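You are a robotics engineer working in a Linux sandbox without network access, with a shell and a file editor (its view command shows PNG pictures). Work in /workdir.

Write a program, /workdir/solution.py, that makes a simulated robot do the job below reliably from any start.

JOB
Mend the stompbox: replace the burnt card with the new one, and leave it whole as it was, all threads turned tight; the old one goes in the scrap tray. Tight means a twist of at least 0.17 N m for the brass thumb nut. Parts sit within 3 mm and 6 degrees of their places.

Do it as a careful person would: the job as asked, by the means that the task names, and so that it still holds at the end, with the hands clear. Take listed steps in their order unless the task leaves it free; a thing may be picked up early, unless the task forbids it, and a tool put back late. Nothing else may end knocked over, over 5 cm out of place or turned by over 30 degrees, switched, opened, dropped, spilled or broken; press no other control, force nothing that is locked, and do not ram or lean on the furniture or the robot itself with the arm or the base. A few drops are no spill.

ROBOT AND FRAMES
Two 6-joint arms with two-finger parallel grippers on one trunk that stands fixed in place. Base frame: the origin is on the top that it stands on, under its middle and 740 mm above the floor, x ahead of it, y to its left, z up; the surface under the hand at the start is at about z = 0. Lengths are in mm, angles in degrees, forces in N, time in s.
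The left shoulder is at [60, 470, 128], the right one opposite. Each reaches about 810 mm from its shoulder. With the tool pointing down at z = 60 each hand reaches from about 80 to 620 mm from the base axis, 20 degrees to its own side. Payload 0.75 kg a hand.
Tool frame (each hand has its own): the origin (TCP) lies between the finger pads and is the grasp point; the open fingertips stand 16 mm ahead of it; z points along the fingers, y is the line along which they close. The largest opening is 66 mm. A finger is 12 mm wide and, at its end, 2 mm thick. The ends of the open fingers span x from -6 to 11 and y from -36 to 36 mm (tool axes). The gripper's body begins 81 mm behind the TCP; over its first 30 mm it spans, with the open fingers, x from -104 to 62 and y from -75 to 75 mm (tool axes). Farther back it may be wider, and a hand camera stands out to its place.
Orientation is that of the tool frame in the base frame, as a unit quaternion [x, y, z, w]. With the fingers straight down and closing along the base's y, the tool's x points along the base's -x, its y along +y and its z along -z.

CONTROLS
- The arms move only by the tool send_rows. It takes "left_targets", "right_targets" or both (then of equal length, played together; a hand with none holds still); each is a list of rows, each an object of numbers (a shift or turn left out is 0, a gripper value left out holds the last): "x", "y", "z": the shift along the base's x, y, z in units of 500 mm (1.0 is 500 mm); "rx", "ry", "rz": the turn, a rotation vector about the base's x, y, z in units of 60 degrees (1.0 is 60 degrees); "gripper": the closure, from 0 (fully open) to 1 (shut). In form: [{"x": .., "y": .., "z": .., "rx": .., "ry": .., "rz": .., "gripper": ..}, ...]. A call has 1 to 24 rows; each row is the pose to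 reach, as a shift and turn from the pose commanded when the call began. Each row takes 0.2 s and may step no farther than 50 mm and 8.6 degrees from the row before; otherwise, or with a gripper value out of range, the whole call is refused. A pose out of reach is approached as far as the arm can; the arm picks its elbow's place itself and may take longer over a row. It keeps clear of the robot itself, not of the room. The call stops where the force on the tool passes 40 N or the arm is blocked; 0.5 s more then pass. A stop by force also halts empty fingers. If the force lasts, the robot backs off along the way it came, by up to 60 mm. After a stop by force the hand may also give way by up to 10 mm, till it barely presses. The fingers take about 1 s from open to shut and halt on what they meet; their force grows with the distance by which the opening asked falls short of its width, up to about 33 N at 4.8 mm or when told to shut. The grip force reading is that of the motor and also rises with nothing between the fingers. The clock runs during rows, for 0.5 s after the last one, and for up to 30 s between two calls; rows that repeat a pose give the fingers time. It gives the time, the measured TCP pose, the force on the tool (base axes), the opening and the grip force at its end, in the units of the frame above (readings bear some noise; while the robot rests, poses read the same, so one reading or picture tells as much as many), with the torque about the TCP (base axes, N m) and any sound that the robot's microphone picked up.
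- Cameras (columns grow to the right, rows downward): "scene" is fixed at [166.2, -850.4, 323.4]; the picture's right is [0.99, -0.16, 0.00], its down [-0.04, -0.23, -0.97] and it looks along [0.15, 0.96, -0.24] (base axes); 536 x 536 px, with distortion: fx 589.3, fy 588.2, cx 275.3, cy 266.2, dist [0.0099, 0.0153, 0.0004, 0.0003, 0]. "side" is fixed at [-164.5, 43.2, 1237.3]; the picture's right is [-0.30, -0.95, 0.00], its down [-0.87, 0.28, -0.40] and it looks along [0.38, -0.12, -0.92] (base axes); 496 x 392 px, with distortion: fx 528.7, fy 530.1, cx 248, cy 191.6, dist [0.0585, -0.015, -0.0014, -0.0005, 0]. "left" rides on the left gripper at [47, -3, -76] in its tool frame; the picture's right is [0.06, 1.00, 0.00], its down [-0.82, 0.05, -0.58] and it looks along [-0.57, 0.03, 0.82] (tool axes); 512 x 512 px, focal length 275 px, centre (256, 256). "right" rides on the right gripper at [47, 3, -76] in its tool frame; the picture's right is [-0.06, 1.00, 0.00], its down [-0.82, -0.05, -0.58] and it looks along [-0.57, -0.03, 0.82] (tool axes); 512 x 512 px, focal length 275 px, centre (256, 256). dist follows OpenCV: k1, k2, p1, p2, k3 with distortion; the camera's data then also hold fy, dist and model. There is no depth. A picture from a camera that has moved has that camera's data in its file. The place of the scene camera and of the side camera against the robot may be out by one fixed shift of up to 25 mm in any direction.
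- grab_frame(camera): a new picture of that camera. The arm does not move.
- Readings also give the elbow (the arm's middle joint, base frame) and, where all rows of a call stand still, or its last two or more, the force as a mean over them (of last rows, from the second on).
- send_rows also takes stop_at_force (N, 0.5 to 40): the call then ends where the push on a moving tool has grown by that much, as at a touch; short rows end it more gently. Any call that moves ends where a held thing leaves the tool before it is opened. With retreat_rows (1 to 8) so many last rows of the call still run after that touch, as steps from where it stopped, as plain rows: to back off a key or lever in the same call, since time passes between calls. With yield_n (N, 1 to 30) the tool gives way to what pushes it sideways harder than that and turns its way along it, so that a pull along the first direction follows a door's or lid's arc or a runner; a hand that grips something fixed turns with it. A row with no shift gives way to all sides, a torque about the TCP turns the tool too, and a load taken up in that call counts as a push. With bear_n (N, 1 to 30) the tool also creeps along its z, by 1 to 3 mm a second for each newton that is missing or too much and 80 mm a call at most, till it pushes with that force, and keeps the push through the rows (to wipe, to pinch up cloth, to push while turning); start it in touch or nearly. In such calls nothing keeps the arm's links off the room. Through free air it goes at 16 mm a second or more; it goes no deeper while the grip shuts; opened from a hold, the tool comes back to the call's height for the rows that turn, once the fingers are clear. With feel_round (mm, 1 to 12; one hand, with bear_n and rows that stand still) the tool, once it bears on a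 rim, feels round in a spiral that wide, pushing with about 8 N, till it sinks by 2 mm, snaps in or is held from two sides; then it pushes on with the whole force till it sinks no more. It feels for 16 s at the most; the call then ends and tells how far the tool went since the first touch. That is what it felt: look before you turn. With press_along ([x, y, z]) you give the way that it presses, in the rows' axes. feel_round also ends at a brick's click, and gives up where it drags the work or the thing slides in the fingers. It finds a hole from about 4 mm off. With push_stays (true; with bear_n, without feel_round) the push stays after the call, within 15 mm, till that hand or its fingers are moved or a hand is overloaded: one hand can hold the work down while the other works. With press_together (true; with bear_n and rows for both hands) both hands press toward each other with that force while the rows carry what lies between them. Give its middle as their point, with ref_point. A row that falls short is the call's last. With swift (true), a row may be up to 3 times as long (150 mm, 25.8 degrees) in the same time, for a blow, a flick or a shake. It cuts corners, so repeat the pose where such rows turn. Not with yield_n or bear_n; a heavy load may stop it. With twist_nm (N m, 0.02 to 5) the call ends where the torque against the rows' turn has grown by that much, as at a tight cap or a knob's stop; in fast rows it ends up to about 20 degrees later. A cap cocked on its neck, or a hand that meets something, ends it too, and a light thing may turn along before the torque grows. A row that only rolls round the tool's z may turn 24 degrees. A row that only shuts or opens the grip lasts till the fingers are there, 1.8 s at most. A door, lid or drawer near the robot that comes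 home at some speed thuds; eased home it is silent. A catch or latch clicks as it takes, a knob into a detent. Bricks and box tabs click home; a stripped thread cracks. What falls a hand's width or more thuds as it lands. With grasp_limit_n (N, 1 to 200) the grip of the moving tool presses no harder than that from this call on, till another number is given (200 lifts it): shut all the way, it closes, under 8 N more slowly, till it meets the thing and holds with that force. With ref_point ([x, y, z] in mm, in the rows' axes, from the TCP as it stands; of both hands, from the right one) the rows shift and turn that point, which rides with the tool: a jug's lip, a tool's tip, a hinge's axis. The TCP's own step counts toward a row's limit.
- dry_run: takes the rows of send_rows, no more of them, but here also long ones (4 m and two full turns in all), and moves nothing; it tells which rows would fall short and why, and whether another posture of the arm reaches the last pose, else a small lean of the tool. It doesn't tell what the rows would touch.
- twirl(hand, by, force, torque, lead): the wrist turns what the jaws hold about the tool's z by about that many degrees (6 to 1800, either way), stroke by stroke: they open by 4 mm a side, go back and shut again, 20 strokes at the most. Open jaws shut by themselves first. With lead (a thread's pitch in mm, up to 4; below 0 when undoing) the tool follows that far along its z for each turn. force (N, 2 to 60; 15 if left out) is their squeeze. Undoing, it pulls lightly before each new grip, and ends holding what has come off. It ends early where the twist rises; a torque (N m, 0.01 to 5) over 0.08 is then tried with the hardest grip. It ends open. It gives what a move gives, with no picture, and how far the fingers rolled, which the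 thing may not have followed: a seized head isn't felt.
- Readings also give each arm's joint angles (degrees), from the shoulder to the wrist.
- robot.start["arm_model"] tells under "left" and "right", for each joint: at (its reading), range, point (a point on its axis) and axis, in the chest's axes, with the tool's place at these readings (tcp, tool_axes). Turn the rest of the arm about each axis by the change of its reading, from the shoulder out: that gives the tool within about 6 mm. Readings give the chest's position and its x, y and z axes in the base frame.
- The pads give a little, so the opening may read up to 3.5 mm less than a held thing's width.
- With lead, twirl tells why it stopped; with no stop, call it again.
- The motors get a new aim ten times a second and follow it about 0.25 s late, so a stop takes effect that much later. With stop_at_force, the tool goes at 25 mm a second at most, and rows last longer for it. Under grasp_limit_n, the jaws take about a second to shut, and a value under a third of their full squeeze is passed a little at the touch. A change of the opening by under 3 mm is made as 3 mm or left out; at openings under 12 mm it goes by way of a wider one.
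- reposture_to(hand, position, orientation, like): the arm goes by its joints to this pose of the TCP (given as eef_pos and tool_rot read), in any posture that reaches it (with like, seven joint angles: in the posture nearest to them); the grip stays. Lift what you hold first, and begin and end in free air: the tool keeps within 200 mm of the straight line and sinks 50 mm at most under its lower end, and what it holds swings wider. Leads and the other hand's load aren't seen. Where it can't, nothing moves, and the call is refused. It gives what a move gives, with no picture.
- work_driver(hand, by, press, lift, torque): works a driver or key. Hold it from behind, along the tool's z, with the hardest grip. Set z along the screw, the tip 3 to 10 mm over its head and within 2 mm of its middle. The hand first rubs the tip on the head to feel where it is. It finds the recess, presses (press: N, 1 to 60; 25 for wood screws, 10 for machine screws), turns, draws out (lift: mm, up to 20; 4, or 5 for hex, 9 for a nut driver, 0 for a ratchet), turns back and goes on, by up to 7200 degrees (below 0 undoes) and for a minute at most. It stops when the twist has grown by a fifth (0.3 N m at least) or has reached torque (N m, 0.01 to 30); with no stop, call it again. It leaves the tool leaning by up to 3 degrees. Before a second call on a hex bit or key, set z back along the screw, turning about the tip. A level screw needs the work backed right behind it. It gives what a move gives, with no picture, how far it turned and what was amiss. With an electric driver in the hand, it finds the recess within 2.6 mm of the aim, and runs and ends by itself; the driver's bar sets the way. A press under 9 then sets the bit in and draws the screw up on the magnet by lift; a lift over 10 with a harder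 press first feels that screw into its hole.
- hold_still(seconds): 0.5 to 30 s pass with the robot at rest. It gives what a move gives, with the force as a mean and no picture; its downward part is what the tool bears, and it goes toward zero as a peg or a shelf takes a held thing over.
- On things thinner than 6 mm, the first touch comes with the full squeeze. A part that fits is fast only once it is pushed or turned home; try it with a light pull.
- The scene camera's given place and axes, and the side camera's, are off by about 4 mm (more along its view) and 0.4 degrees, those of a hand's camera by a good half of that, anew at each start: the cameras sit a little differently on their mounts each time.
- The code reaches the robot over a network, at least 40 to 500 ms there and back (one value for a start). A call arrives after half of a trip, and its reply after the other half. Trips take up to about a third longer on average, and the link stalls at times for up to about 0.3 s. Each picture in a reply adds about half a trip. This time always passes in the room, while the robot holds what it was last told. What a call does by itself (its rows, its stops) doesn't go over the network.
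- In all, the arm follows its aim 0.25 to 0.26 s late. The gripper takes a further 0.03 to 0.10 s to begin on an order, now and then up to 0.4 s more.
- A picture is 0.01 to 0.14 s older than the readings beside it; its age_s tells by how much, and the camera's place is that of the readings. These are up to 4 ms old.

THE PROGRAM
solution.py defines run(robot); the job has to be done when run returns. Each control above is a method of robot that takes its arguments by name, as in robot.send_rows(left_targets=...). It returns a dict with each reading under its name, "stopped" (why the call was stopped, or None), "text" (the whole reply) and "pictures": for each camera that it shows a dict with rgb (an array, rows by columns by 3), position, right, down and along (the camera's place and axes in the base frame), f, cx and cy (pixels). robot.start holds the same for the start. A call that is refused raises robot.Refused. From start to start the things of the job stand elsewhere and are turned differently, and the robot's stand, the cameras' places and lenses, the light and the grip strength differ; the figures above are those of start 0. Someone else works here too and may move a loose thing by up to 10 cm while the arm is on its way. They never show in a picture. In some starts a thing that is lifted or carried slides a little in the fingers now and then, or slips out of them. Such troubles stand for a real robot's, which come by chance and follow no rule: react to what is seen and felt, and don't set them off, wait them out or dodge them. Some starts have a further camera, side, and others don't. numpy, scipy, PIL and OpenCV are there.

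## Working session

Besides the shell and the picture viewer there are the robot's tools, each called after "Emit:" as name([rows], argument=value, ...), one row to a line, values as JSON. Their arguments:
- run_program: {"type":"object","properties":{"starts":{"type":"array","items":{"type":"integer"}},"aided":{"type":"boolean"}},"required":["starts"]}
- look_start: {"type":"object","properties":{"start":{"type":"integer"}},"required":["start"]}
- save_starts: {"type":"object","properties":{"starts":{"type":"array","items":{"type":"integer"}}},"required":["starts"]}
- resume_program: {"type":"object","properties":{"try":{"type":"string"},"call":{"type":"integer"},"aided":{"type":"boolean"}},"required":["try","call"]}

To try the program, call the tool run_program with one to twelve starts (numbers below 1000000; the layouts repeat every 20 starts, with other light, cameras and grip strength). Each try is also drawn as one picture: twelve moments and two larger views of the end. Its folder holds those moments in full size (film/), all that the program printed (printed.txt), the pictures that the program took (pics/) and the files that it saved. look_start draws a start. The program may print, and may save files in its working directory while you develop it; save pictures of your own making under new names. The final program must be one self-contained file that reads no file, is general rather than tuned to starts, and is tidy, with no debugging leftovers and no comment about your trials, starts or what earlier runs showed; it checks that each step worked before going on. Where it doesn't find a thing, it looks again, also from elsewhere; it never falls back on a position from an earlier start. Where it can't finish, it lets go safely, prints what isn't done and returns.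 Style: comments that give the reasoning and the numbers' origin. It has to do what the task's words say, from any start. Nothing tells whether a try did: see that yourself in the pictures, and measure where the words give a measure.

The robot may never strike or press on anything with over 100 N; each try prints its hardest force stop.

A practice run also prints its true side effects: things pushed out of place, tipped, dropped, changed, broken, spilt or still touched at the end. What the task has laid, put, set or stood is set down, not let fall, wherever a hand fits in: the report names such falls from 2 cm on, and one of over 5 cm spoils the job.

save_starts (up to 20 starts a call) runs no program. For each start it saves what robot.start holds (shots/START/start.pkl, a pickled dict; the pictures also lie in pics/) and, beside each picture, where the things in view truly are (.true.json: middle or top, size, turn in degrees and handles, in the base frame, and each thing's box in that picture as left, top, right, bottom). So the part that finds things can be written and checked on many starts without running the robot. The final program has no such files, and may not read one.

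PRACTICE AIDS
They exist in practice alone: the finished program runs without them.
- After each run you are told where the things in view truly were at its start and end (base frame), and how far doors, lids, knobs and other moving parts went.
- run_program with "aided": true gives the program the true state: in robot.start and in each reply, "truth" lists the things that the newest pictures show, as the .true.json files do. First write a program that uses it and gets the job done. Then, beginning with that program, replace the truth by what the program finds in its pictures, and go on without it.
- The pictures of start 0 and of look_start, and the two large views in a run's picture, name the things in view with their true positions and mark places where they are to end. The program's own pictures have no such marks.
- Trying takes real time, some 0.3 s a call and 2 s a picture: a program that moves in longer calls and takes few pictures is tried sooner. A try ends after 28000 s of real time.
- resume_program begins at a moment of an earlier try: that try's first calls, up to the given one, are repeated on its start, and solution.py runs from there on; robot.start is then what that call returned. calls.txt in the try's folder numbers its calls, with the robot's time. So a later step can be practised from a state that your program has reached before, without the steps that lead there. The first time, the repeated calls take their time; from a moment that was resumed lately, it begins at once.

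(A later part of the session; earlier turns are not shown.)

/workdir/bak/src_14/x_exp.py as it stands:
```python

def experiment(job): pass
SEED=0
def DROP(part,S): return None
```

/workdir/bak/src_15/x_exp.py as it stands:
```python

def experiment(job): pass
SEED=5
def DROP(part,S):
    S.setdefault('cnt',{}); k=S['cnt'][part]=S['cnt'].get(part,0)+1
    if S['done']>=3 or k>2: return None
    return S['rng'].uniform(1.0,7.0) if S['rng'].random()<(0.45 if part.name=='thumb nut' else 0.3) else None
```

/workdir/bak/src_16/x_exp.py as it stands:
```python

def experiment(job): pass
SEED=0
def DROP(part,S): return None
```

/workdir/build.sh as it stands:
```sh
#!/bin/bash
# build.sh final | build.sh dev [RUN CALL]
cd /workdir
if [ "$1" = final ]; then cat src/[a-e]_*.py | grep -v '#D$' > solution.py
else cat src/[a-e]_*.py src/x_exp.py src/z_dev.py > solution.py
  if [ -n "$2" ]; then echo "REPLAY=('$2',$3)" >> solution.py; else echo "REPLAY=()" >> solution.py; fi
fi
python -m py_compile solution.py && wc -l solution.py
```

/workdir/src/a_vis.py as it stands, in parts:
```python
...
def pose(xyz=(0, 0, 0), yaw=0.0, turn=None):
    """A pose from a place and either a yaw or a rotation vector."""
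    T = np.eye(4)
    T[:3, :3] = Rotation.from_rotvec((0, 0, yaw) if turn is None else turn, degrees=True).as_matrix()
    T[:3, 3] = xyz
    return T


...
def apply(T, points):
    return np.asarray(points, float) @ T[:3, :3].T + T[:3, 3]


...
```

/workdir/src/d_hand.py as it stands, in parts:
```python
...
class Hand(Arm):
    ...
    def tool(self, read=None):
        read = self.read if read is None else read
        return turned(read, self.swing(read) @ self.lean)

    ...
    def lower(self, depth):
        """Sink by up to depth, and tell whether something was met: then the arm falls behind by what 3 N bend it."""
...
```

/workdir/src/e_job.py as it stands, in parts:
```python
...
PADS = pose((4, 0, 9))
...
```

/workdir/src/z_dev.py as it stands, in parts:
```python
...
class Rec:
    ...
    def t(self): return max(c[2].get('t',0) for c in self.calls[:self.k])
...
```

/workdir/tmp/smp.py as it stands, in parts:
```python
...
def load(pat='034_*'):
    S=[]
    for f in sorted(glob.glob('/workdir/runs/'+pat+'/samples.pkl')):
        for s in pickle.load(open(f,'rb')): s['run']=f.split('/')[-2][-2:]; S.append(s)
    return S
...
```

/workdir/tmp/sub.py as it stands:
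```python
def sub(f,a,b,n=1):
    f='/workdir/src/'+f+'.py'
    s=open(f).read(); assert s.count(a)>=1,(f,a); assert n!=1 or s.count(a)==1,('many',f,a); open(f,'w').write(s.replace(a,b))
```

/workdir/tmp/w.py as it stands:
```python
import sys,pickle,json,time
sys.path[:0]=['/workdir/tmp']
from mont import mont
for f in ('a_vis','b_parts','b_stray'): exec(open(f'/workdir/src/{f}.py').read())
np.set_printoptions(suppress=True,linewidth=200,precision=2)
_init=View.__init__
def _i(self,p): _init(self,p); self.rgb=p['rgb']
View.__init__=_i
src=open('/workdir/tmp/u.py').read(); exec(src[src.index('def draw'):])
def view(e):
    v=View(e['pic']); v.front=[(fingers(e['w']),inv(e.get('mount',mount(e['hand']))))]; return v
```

```bash
cd /workdir && cat src/b_parts.py; cat tmp/vs.py; cat tmp/sum.sh
```

```text
# ---------------------------------------------------------------- the parts (mm, measured in close pictures)

def fingers(opening):
    """The two fingertips in the tool's frame, and a rough bound on the rest of the fingers."""
    rings = np.array([[[-48, 9, -70], [34, 9, -70], [34, 66, -70], [-48, 66, -70]],
                      [[-15.7, 4.2, -24], [15.8, 4.2, -24], [15.8, 24.1, -24], [-15.7, 24.1, -24]],
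                      [[-0.7, 0, 16], [9.1, 0, 16], [9.1, 2.2, 16], [-0.7, 2.2, 16]]]) + [0, opening / 2, 0]
    shape = []
    for side in (-1, 1):
        root, middle, tip = (rings * [1, side, 1])[:, ::side]
        shape += [Solid(root, middle, 'unknown'), Solid(middle, tip, 'black')]
    return shape


# The box's frame lies on the table under its middle, with x along it and y from the footswitch to the cover.
BODY = [block(0, -30.07, 149.8, 65.6, 12, 24.4, 'orange'), block(0, -30.07, 149.8, 65.6, 24.4, 27.4, 'orange', bevel=3),
        block(0, 0, 150, 126, 5, 9, 'plate', 0), block(0, 2.8, 150, 0.4, 9, 20, 'unknown'),
        drum(0, -39, 8, 5, 27, 42, 'unknown')]
SOCKET = []
for sign in (-1, 1):
    BODY += [drum(47.05 * sign, -30.05, 9, 8.4, 27.4, 40, 'black'), drum(56 * sign, 33, 3.3, 3.3, 9, 57, 'unknown'),
             block(47.05 * sign, -26.05, 1.5, 7.3, 40, 40.05, 'white', 2)]
    SOCKET += [block(0, 33 + 7.1 * sign, 57, 2.7, 14.8, 16, 'cream', 2),
               block(27.1 * sign, 33, 2.7, 11.5, 14.8, 16, 'cream', 2)]
# The gap between body and cover is too dark to show an edge.
GAP = [block(0, 5, 150, 8, 9, 11.5, 'unknown')]

# Each loose part's frame lies under its middle, with the axes that it has on the box.
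COVER = [block(0, 0, 150, 51.8, 1, 37.8, 'orange')] + [drum(x, 0, 4.2, 4.2, 37.8, 38, 'unknown') for x in (-56, 56)]
COVER += [block(x, 0, 2.4, 33.8, 37.8, 38, 'black', 2) for x in range(-24, 25, 8)]
# The nut's knurled side mirrors what it stands on, so it shows against the bench but not against the cover.
NUT = [drum(0, 0, 12.5, 12.5, 4.2, 14.2, 'tarnish', 3), drum(0, 0, 12.5, 12.1, 14.2, 16.5, 'brass')]
NUT_TOP = [drum(0, 0, 12.1, 12.1, 16.4, 16.5, 'brass'), drum(0, 0, 12.5, 12.5, 4.2, 15, 'unknown')]
NUT_FACE = NUT_TOP + [drum(0, 0, 3, 3, 16.5, 16.6, 'bore')]
NUT_WHOLE = [drum(0, 0, 8.4, 8.4, 0, 5, 'brass'), drum(0, 0, 12.4, 12.4, 5, 16.5, 'brass'),
             drum(0, 0, 3, 3, -0.1, 16.6, 'bore')]
STUD = [drum(0, 0, 3, 3, 0, 9.2, 'plate'), drum(0, 0, 3, 2.2, 9.2, 10, 'plate'), drum(0, 0, 5, 5, 0, 0.2, 'unknown')]
BOTH_CARDS = [block(0, 2.1, 21.7, 17.7, 9.7, 25.2, 'unknown'), block(0, 0, 50.3, 10.3, 0, 8.1, 'black', 2)]
BOTH_CARDS += [drum(-28.1, y, 3.4, 3.4, 9.7, 16.5, 'blue', 3) for y in (-1.9, 10.2)]
NEW_CARD = BOTH_CARDS + [block(0, 0, 70, 36, 8.1, 9.7, 'green'), block(0, -15.7, 66.4, 3.5, 9.7, 9.75, 'white', 3),
                         block(0, 2.1, 21.7, 17.7, 25.2, 25.3, 'pale', 2),
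                         block(0, 2.1, 9.1, 17.9, 25.3, 25.5, 'yellow', 3),
                         drum(28.1, 9.2, 3.5, 3.5, 9.7, 16.1, 'orange', 3)]
BURNT_CARD = BOTH_CARDS + [block(0, 0, 70, 36, 8.1, 9.7, 'burnt'), block(0, -15.7, 66.4, 3.5, 9.7, 9.75, 'singed', 2)]
BOARD = [block(0, -12, 129.8, 119.8, -9.7, -0.7, 'wood')]
TRAY = [block(0, y, 140, 6, 0, 25, 'unknown') for y in (-52, 52)] + [block(0, 0, 140, 110, 0, 4, 'table')]
TRAY += [block(x, 0, 6, 110, 0, 25, 'unknown') for x in (-67, 67)]

# A card is taken by its transformer, or by its connector if it lies upside down. The first grip is the usual one.
CARD_GRIPS = [((0, 2.1, 20), (0, 1, 0), 17.7), ((0, 2.1, 20), (1, 0, 0), 21.7), ((0, 0, -2.5), (1, 0, 0), 50.3)]
COVER_GRIPS = [((x, 0, 29), (0, 1, 0), 52) for x in (0, -25, 25, -55, 55)]
COVER_GRIPS += [((0, y, 19.4), (0, 0, 1), 37) for y in (-18, 18)]
NUT_GRIPS = [((0, 0, z), (np.cos(a), np.sin(a), 0), 25) for z in (11.5, 7.5) for a in np.radians(range(0, 180, 10))]

SEAT = pose((0, 33, 9))
NUT_SEATS = [pose((x, 33, 47)) for x in (-56, 56)]


class Thing:
    """A part, and its pose as a hand last saw it.

    period is the turn after which it looks the same (0 if round), least the share of its outline that has to be found.
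    A loose part also has its whole shape, and its grips: each a point, the axis to close along, and the width.
    It is astray while its pose is in doubt; missed lists the poses at which taking or placing it has just failed.
    """

    def __init__(self, name, shape, colours, period=360, least=0.62, whole=None, grips=()):
        self.name, self.colours, self.period, self.least = name, colours, period, least
        self.whole, self.grips = whole or shape, grips
        self.pose, self.sighting, self.astray, self.missed = None, None, False, []
        self.reshape(shape)

    def reshape(self, shape):
        self.shape = shape
        self.spots = {name: spots for name, spots in swatches(shape, self.colours).items() if len(spots)}
        corners = np.vstack([solid.starts for solid in shape])
        self.low, self.high = corners.min(axis=0), corners.max(axis=0)
        self.middle = (self.low + self.high) / 2
        self.pivot = np.r_[self.middle[:2], 0.3 * self.low[2] + 0.7 * self.high[2]]
        self.size = norm((self.high - self.low)[:2]) / 2
        self.bounds = self.low + np.mgrid[0:1:7j, 0:1:3j, 0:2].reshape(3, -1).T * (self.high - self.low)

    def gaps(self, points):
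        """How far these points lie outside the part's footprint."""
        local = apply(inv(self.pose), points)[..., :2]
        beyond = np.maximum(self.low[:2] - local, local - self.high[:2])
        return np.where(beyond.max(axis=-1) > 0, norm(np.maximum(beyond, 0), axis=-1), beyond.max(axis=-1))

    def fit(self, view, T, reaches, slack=(8, 8, 8, 4, 4, 6), others=()):
        # A round top says little about its tilt and nothing about its turn.
        slack = slack if self.period else (*slack[:3], 0.7, 0.7, 0.01)
        return view.fit(self.shape, T, slack, reaches, self.pivot, others)

    def believes(self, fit):
        return fit.share >= self.least and fit.count >= 35 and fit.spread[:2].max() < 1.5

    def find(self, view, T, radius):
        """The fit of the part within radius of T, or None. The nearest and cheapest guesses come first."""
        step = max(1.5, self.size / 30)

        def refined(T):
            return [self.fit(view, near, (12, 8, 5, 3, 2))
                    for _, near in view.search(self.spots, T, 8 * step, 12 * bool(self.period), step)[:1]]

        fits = [self.fit(view, T, (6, 4, 2))]
        if fits[0].share < 0.85 or not self.believes(fits[0]):
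            fits += refined(T)
        if not any(map(self.believes, fits)):
            # Colours mislead where the picture cuts the part off, so the edges alone get a wider try too.
            fits.append(self.fit(view, T, (20, 12, 8, 5, 3, 2)))
            wide = self.period / 2 if radius > 50 else 15 * bool(self.period)
            for _, place in view.search(self.spots, T, radius, wide, max(4.0, 3 * step)):
                fits += [fit for yaw in range(0, self.period or 1, 90) for fit in refined(place @ pose(yaw=yaw))]
        return max(filter(self.believes, fits), key=lambda fit: fit.share * fit.count, default=None)

    def sharpen(self, views, starts, others, least=0.7):
        """The pose whose edges fit best in any of the pictures, from any of these starts, or None if none fits."""
        most, T = 0, None
        for view, start in product(views, starts):
            fit = self.fit(view, inv(view.pose) @ start, (10, 7, 5, 3, 2), (6, 6, 6, 12, 12, 8), view.scene(others))
            # Most parts land upright, so that counts for a little more.
            worth = fit.share ** 2 * fit.count * (1 + 0.1 * (view.pose @ fit.T)[2, 2])
            if fit.share > least and fit.count > 60 and worth > most:
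                most, T = worth, view.pose @ fit.T
                self.dbg = fit.share, fit.count  #D
        return T

    def confirm(self, view, T, others):
        """The exact pose in a close picture whose colours put the part at T, or None."""
        return self.sharpen([view], [T, self.pose], others)

    def rolled(self, T, roll):
        return T @ pose(self.middle, turn=(roll, 0, 0)) @ pose(-self.middle)

    def resolve(self, views, T, others):
        """Make a pose exact that was found by colours alone; these often mistake one face for another.

        A straight fall and other upright poses are tried as well. A card leans by up to 32 degrees on its connector.
        """
        level = pose(apply(T, self.middle) - self.middle)
        starts = [self.rolled(T, roll) for roll in (0, -12, 12, 90, 180, 270)]
        starts += [raised(levelled(self.pose), -fall) for fall in (10, 25, 40, 55)]
        for view in views:
            for _, near in view.search(self.spots, inv(view.pose) @ level, 40, 90, 3)[:1]:
                starts += [self.rolled(view.pose @ near @ pose(yaw=yaw), roll)
                           for yaw in range(0, self.period, 180) for roll in (0, -25, 25)]
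        return self.sharpen(views, starts, others)


class Nut(Thing):
    """A thumb nut. It is loose while it is known to be off its thread."""

    loose = False

    def overturned(self, view, T):
        """Upside down, a nut has the same outline, but its hub draws a ring on the top, which is otherwise plain.

        Along a radius the log brightness then kinks by about 0.3, against 0.02. A shadow's edge does that too,
        but in only a few of the twelve sectors.
        """
        radius, angle = np.meshgrid(np.arange(5.5, 10.1, 0.5), np.radians(range(0, 360, 5)))
        top = np.dstack([radius * np.cos(angle), radius * np.sin(angle), np.full_like(radius, 16.5)])
        light = np.log(view.sample(view.pixels(apply(T, top))).mean(axis=2) + 12).reshape(12, 6, -1).mean(axis=1)
        kinks = np.abs(light[:, 4:] - 2 * light[:, 2:-2] + light[:, :-4]).max(axis=1)
        return np.percentile(kinks, 65) > 0.11

    def find(self, view, T, radius):
        fit = super().find(view, T, radius)
        return None if fit is None or self.overturned(view, fit.T) else fit

    def confirm(self, view, T, others):
        """From close by, the whole nut's outline also tells its distance. Its turn stays as it is."""
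        most, best, middle = 0, None, np.array([0, 0, 8.25])
        for start, farther in product((T, self.pose), (-8, 0, 8)):
            seen = inv(view.pose) @ start
            seen = pose(farther * apply(seen, middle) / norm(apply(seen, middle))) @ seen
            fit = view.fit(NUT_WHOLE, seen, (8, 8, 8, 8, 8, 0.01), (6, 4, 3, 2), middle, view.scene(others))
            # A right fit finds 0.6 to 1 of the outline, a wrong one up to 0.5.
            if fit.share > 0.56 and fit.share * fit.count > max(most, 20):
                most = fit.share * fit.count
                best = pose(apply(view.pose @ fit.T, middle) - apply(start, middle)) @ start
                self.dbg = fit.share, fit.count  #D
        return best

    def resolve(self, views, T, others):
        """If its top and its hole fit as level circles, the nut stands one way up or the other; else None."""
        rim, below, shares, overturned = pose(apply(T, (0, 0, 10.3))), pose((0, 0, -10.3)), [], []
        for view in views:
            level = inv(view.pose) @ rim @ below
            fits = [view.fit(NUT_FACE, start, (8, 8, 8, 0.7, 0.7, 0.01), (8, 5, 3, 2), self.pivot, view.scene(others))
                    for _, start in [(0, level), *view.search(self.spots, level, 12, 0, 1.5)[:1]]]
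            fit = max(fits, key=lambda fit: fit.share * fit.count)
            shares.append(fit.share)
            overturned.append(self.overturned(view, fit.T))
        self.dbg = shares, overturned  #D
        # A level nut gets 0.6 to 1, a leaning one up to 0.45.
        return rim @ pose(turn=(180 * (np.mean(overturned) > 0.5), 0, 0)) @ below if np.median(shares) > 0.55 else None


class Vented(Thing):
    """The cover, or the box with it. The vents are 8 mm apart, and a fit can lock on to them one out."""

    def fit(self, view, T, reaches, slack=(8, 8, 8, 4, 4, 6), others=()):
        fit = super().fit(view, T, reaches, slack, others)
        if 0.4 < fit.share < 0.9:
            shifted = [view.fit(self.shape, fit.T @ pose((x, 0, 0)), slack, (5, 3, 2), self.pivot, others)
                       for x in (-8, 8)]
            fit = max([fit, *shifted], key=lambda other: other.share + 0.05 * (other is fit))
        return fit

    def confirm(self, view, T, others):
        """Seen from its end, the cover's colours say little of its height, and glare may hide 40 % of its outline."""
        return self.sharpen([view], [self.pose] + [raised(T, up) for up in (-8, 0, 8)], others, 0.55)

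    def resolve(self, views, T, others):
        """The cover has the same outline either way up, and from afar its vents are too fine to give edges.

        They still make a wave in the log brightness, 0.09 to 0.2 high; any other face gives 0.03 at most.
        """
        def stripes(T):
            x, y = np.mgrid[-28:28:0.5, -10:11:5]
            top, total = np.dstack([x, y, np.full_like(x, 38)]), 0
            for view in views:
                seen = inv(view.pose) @ T
                light = np.log(view.sample(view.pixels(apply(seen, top))).mean(axis=2) + 12)
                # A picture counts by how far its camera is above the top's plane.
                total += max(inv(seen)[2, 3] - 38, 0) * (abs(np.mean(light * np.exp(2j * np.pi * x / 8))) - 0.05)
            return total

        T = super().resolve(views, T, others)
        if T is not None and on_end(T):
            # Neither face shows from above; but it has been stood on its end, so it faces the way it was left.
            return max(T, self.rolled(T, 180), key=lambda T: T[:3, 2] @ self.pose[:3, 2])
        return T if T is None else max(T, self.rolled(T, 180), key=stripes)


class Tray(Thing):
    """Its shiny walls have no steady colour, so it is known by four straight, sharp edges.

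    A wide search also asks for a plain grey floor between them.
    """

    def find(self, view, T, radius):
        reach = 2 * (radius // 2) + 90
        y, x = np.mgrid[-reach:reach + 1:2, -reach:reach + 1:2]
        at = view.pixels(apply(T, np.dstack([x, y, np.full_like(x, 25)]))).astype(np.float32)
        # A plan of the rim's plane, at 2 mm a pixel.
        logs, free = (cv2.remap(np.float32(image), at, None, cv2.INTER_LINEAR) for image in (view.logs, view.clear()))
        free = cv2.erode(np.float32(free > 0.9), np.ones((7, 7)))
        vivid = cv2.dilate(np.float32(norm((logs - PALETTE[0])[..., :2], axis=2) > 0.25), np.ones((3, 3)))
        slope = np.dstack([cv2.Sobel(logs[..., 2], -1, *order) for order in ((1, 0), (0, 1))]) / 0.15
        busy = np.maximum(vivid, np.clip(norm(slope, axis=2) - 0.5, 0, 1))

        def mean(image, turn, xs, ys, least):
            kernel = np.zeros((91, 91), np.float32)
            kernel[tuple(np.rint(45 + np.array(list(product(xs, ys))) @ turn.T / 2).astype(int).T[::-1])] = 1
            total, seen = (cv2.filter2D(np.float32(part), -1, kernel / kernel.sum()) for part in (image * free, free))
            return total / np.maximum(seen, least)

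        scores, yaws = [], range(-88, 92, 4) if radius > 50 else range(-16, 17, 4)
        for yaw in yaws:
            turn = pose(yaw=yaw)[:2, :2]
            steep = np.abs(slope @ turn)
            square = np.clip(steep - 2 * steep[..., ::-1] - 0.5, 0, 1)
            edges = cv2.dilate(square, np.ones((3, 3))) * (1 - vivid[..., None])
            scores.append((mean(edges[..., 0], turn, (-69, 69), range(-45, 46), 0.7)
                           + mean(edges[..., 1], turn, range(-60, 61), (-54, 54), 0.7)) / 2
                          - mean(busy, turn, range(-44, 45, 2), range(-30, 31, 2), 0.3) * (radius > 50))
        scores = np.array(scores) * (np.hypot(x, y) <= radius)
        k, row, column = np.unravel_index(scores.argmax(), scores.shape)
        say('tray score %.2f' % scores.max())  #D
        # The tray scores 0.7 to 1, the leaflet's panels and the box's plate up to 0.5.
        return Fit(T @ pose((x[row, column], y[row, column], 0), yaws[k])) if scores.max() > 0.6 else None
from w import *
SH={'thumb nut':NUT_WHOLE,'cover':COVER,'new card':NEW_CARD,'burnt card':BURNT_CARD}
ims=[]; sz=int(sys.argv[3]) if len(sys.argv)>3 else 300
for run,ks in eval(sys.argv[1]):
    L=pickle.load(open('/workdir/runs/%s/log.pkl'%run,'rb'))
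    for k in ks:
        e=L[k]; v=view(e); im=v.rgb[...,::-1].copy()
        for j,(n,T) in enumerate(e.get('stray',[])):
            eye=inv(T)[:3,3]
            for s in SH[n]:
                fc=s.normals@eye>s.offsets; m=fc[s.faces[:,0]]|fc[s.faces[:,1]]
                if len(s.low)==20: m&=np.arange(60)<40
                for a,b in zip(s.starts[m],s.ends[m]):
                    p,q=[tuple(np.rint(np.clip(v.pixels(apply(T,x)),-3e3,3e3)*8).astype(int)) for x in (a,b)]; cv2.line(im,p,q,[(255,255,0),(0,255,0)][j%2],1,cv2.LINE_AA,3)
        im=cv2.resize(im,(sz,sz),interpolation=cv2.INTER_AREA); cv2.putText(im,'%d'%k,(3,15),0,0.5,(0,255,255),1); ims.append(im)
show(ims,int(sys.argv[2]))
#!/bin/bash
# one line per run, and the setbacks
for d in /workdir/runs/$1*; do
  echo "== $(basename $d) $(tail -1 $d/log.txt | cut -c1-60) pecks $(grep -c peck $d/log.txt) | $(grep 'rim felt' $d/log.txt | awk '{printf "%s/%s ",$5,$7}')| sunk $(grep ' sunk' $d/log.txt | awk '{printf "%s ",$3}')| $(tail -1 $d/printed.txt | cut -c1-70)"
  grep "SETBACK\|SHORT\|LOST\|Error\|RECENTRE" $d/log.txt | cut -c1-170 | head -${2:-6}
done
```

```bash
cd /workdir && awk '$1>=284 && $1<=304' runs/066_start78/log.txt | cut -c1-260 | head -40; sed -n '290,296p' runs/066_start78/calls.txt | cut -c1-300; cat tmp/dbg.py | head -40
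```

```text
284 TRUTH before release [([207.0, -345.0, 77.0], 92)] mine 92.1
288 TRUTH after release [([203.0, -341.0, 75.0], 90)] mine 92.1
288 any grip cost 153 52 tilt 2 against 90 squeeze 0
291   #34 follow 0.34 [-11.93   1.61   0.1 ]
291    exact (array([-9.28,  2.91, -8.31, -2.67,  0.35, -0.94]), (np.float64(1.0), 222))
292 SHORT stopped in row 5 (right hand): the force on the tool passed its limit at 55 N (the readings are from after the stop); the commanded pose is now the measured one {}
293 settled  [ 214.5 -360.5  166.9] f [1.2, 1.6, -0.2] tq 0.03 w 65.5 0.1 q6 -42.1 lag 0.06  
294 SETBACK the right hand met something on its way
296 tray score 0.96
296   #35 r saw scrap tray 0.00 0 at [ 312.65 -237.04    0.  ] -60.0 moved [-4. -2.  0.  8.] lean [ 0.77 -2.38] spare 260
296   #35 coarse cover 0.45 [ 232.27 -362.93   88.56] tilt 82
303   #38 close cover 0.35 [ 206.34 -350.06   75.02] tilt 86 (np.float64(1.0), 161)
303   stray at [ 211.86 -328.67   75.38] tilt 89 room 59 reach 208
303   truth  [ 206.92 -363.57  217.81] f [1.1, 2.7, 1.1] tq 0.06 w 65.5 0.1 q6 37.1 lag -0.29  
303 any grip cost 156 37 tilt 20 against 90 squeeze 0
290 566.9 s send_rows
291 567.1 s grab_frame
292 569.5 s send_rows
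293 570.4 s reposture_to
294 571.9 s send_rows
295 576.7 s send_rows
296 576.9 s grab_frame
"""rp(run, method, nth): replay a run offline with the solution of that run until the nth call of a Bench method; gives (job,args)."""
import sys,os,pickle,numpy as np
def rp(run,method,nth=1,after=0,src=None):
    os.makedirs('/tmp/rp',exist_ok=True); os.chdir('/tmp/rp')
    G={'__name__':'sol'}; exec(open(src or '/workdir/runs/%s/solution.py'%run).read(),G)
    class Refused(Exception): pass
    class Stop(BaseException): pass
    class Dummy:
        start=None
    Dummy.Refused=Refused
    R=G['Rec'](Dummy(),run,10**6); G['ROBOT'][0]=R; got=[]; cls=G['Job']; orig=getattr(cls,method); cnt=[0]
    def hook(self,*a,**k):
        if R.k>after:
            cnt[0]+=1
            if cnt[0]==nth: got.append((self,a)); raise Stop
        return orig(self,*a,**k)
    setattr(cls,method,hook); cls.withdraw=lambda self:None
    try: G['_run'](R)
    except Stop: pass
    setattr(cls,method,orig)
    return G,got[0][0],got[0][1]
```

```bash
cd /workdir && for d in runs/066_*; do echo "$d $(grep -c SETBACK $d/log.txt) $(grep ' END' $d/log.txt | sed 's/.*lag//' | cut -c1-100) | $(grep -i 'force stop\|hardest' $d/printed.txt | head -2 | cut -c1-100)"; done
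```

```text
runs/066_start182 10  | 
runs/066_start62 3  -0.14  stompbox 190,-7,29/-94/0 stompbox  330,23,19/77/0 | 
runs/066_start64 0  -0.15  stompbox 162,17,29/-56/0 stompbox  60,217,19/-123/0 | 
runs/066_start68 1  0.04  stompbox 344,72,29/-139/0 stompbox  153,150,19/-70/0 | 
runs/066_start73 1  0.29  stompbox 359,24,29/-62/0 stompbox  233,-33,19/-69/0 | 
runs/066_start74 4  -0.10  stompbox 229,7,29/-158/0 stompbox  241,-23,28/-158/0 | 
runs/066_start75 2  0.57  stompbox 312,25,29/-123/0 stompbox  154,293,19/-96/0 | 
runs/066_start76 0  0.28  stompbox 185,14,29/-52/0 stompbox  59,186,19/-108/0 | 
runs/066_start77 0  -0.13  stompbox 184,2,29/-38/0 stompbox  321,50,19/-41/0 | 
runs/066_start78 4  0.17  stompbox 223,-3,29/-142/0 stompbox  243,-29,28/-142/0 | 
runs/066_start79 0  -0.24  stompbox 270,-26,29/-105/0 stompbox  302,-34,28/-105/0 | 
runs/066_start81 1  -0.25  stompbox 396,20,29/-97/0 stompbox  173,80,19/-29/0 | 
```

```bash
cd /workdir/tmp && python vs.py "[('066_start78',[33,34,35])]" 3 420 && python - <<'E'
import pickle,numpy as np
np.set_printoptions(suppress=True,precision=1,linewidth=200)
C=pickle.load(open('/workdir/runs/066_start78/calls.pkl','rb'))
for k in range(284,295):
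    n,a,r=C[k]
    print(k,n,r.get('right_eef_pos'),r.get('right_tool_rot'),r.get('right_grip_width'),r.get('right_ft_force'),r.get('right_joint angles'),[ (t['centre'],t['tilt'],t['yaw']) for t in r.get('truth',[]) if t['name']=='stompbox cover'])
    if k==292: print([{q:round(v*(500 if len(q)==1 else 60),1) for q,v in row.items()} for row in a['right_targets']])
E
```

```text
284 grab_frame None None None None None [([207.0, -345.0, 77.0], 92, 129.0)]
285 send_rows [216.7, -351.4, 143.3] [-0.603, 0.719, -0.212, -0.272] 65.5 [-2.2, -1.7, -0.8] [53.2, -3.9, 0.0, 120.8, -16.0, 100.4, -24.4] [([204.0, -343.0, 75.0], 90, -97.0)]
286 send_rows [223.7, -330.8, 171.1] [-0.6, 0.722, -0.213, -0.271] 65.5 [1.4, 1.6, 0.3] [54.3, -2.5, 0.0, 113.4, -15.7, 106.4, -24.5] [([203.0, -341.0, 75.0], 90, 117.0)]
287 send_rows [222.5, -332.9, 221.0] [-0.601, 0.721, -0.213, -0.271] 65.5 [-0.2, 1.5, -1.4] [54.3, -5.5, 0.0, 106.9, -16.7, 115.5, -27.5] [([203.0, -341.0, 75.0], 90, 117.0)]
288 grab_frame None None None None None [([203.0, -341.0, 75.0], 90, 117.0)]
289 send_rows [213.3, -360.2, 214.4] [-0.637, 0.77, 0.003, -0.009] 65.5 [-0.6, 1.7, -0.3] [35.3, -31.9, 0.0, 121.9, 0.3, 91.0, -43.9] [([203.0, -341.0, 75.0], 90, 117.0)]
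290 send_rows [215.4, -361.3, 166.1] [-0.638, 0.77, 0.004, -0.006] 65.8 [-3.0, -3.2, 9.4] [34.6, -31.0, 0.0, 130.6, 0.3, 81.2, -44.7] [([203.0, -341.0, 75.0], 90, -96.0)]
291 grab_frame None None None None None [([203.0, -341.0, 75.0], 90, -98.0)]
292 send_rows [214.9, -360.3, 167.0] [-0.633, 0.774, -0.008, -0.006] 65.5 [-2.5, 0.2, -0.4] [36.3, -31.1, 0.0, 130.5, -1.0, 81.2, -42.1] [([203.0, -341.0, 75.0], 90, 79.0)]
[{'x': -2.8, 'y': 0.1, 'z': -3.5, 'rx': -1.1, 'ry': 0.5, 'rz': -0.0}, {'x': -4.7, 'y': 1.7, 'z': -8.3, 'rx': -1.6, 'ry': 0.6, 'rz': -0.3}, {'x': -6.7, 'y': 3.2, 'z': -13.0, 'rx': -2.2, 'ry': 0.7, 'rz': -0.5}, {'x': -8.7, 'y': 4.8, 'z': -17.7, 'rx': -2.7, 'ry': 0.7, 'rz': -0.7}, {'x': -10.7, 'y': 6.4, 'z': -22.4, 'rx': -3.2, 'ry': 0.7, 'rz': -0.9}, {'x': -10.7, 'y': 6.4, 'z': -22.4, 'rx': -3.2, 'ry': 0.7, 'rz': -0.9}, {'x': -10.7, 'y': 6.4, 'z': -22.4, 'rx': -3.2, 'ry': 0.7, 'rz': -0.9}, {'x': -9.5, 'y': 7.2, 'z': -19.3, 'rx': -2.8, 'ry': 0.4, 'rz': -0.9}]
293 reposture_to [214.5, -360.5, 166.9] [-0.633, 0.774, -0.008, -0.007] 65.5 [1.2, 1.6, -0.2] [36.3, -31.1, 0.0, 130.5, -1.0, 81.4, -42.1] [([203.0, -341.0, 75.0], 90, 79.0)]
294 send_rows [214.4, -360.6, 166.8] [-0.633, 0.774, -0.008, -0.007] 65.5 [1.4, 2.1, 2.6] [36.3, -31.1, 0.0, 130.5, -1.0, 81.4, -42.2] [([203.0, -341.0, 75.0], 90, 79.0)]
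```

View /workdir/tmp/v.png

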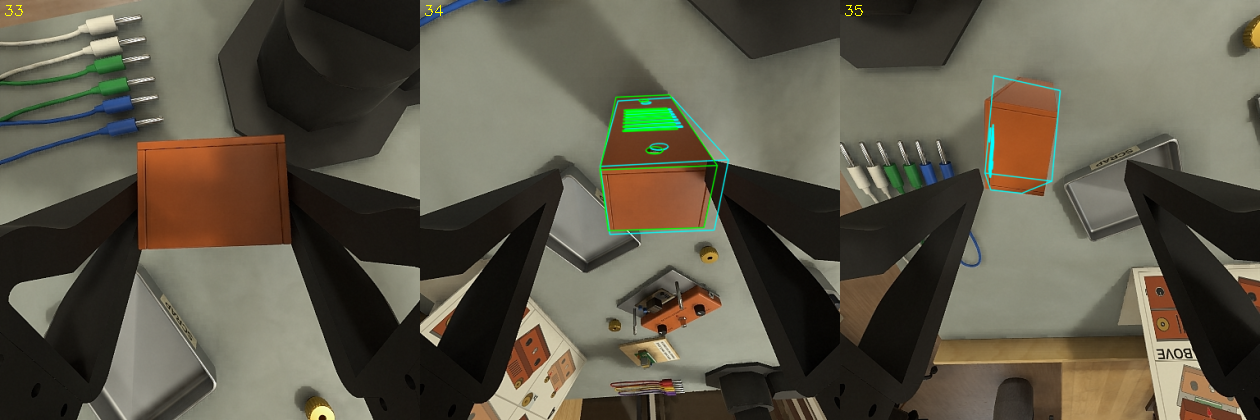

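```bash
cd /workdir && cp -r src bak/src_17 && PYTHONPATH=tmp python - <<'E'
from sub import sub
sub('e_job',"""        # A tilted part may turn in the fingers before it bears, which takes up to 25 mm more.
        if not hand.lower(55):""","""        # A tilted part may turn in the fingers before it bears, so the hand goes on as far as the bench.
        if not hand.lower(hand.tool()[2, 3] + 10):""")
sub('e_job',"""        # The fingers have to be clear of it there, and they reach 29 mm down the sides of an upturned cover.
        top = max(64, apply(part.pose, part.bounds)[:, 2].max() + 20)
        hover = 77 if part is self.cover and part.pose[2, 2] < -0.5 else 44
""","""        # The fingertips have to be that far clear of it there, however deep the grip is. They go in by 11 mm a step.
        top = max(64, apply(part.pose, part.bounds)[:, 2].max() + 20)
        way_out = apply(tool @ PADS, np.outer(range(11, 88, 11), (0, 0, -1)))
        hover = 44 + 11 * np.all((part.low < way_out) & (way_out < part.high), axis=1).sum()
""")
E
./build.sh dev
```

```text
2066 solution.py
```

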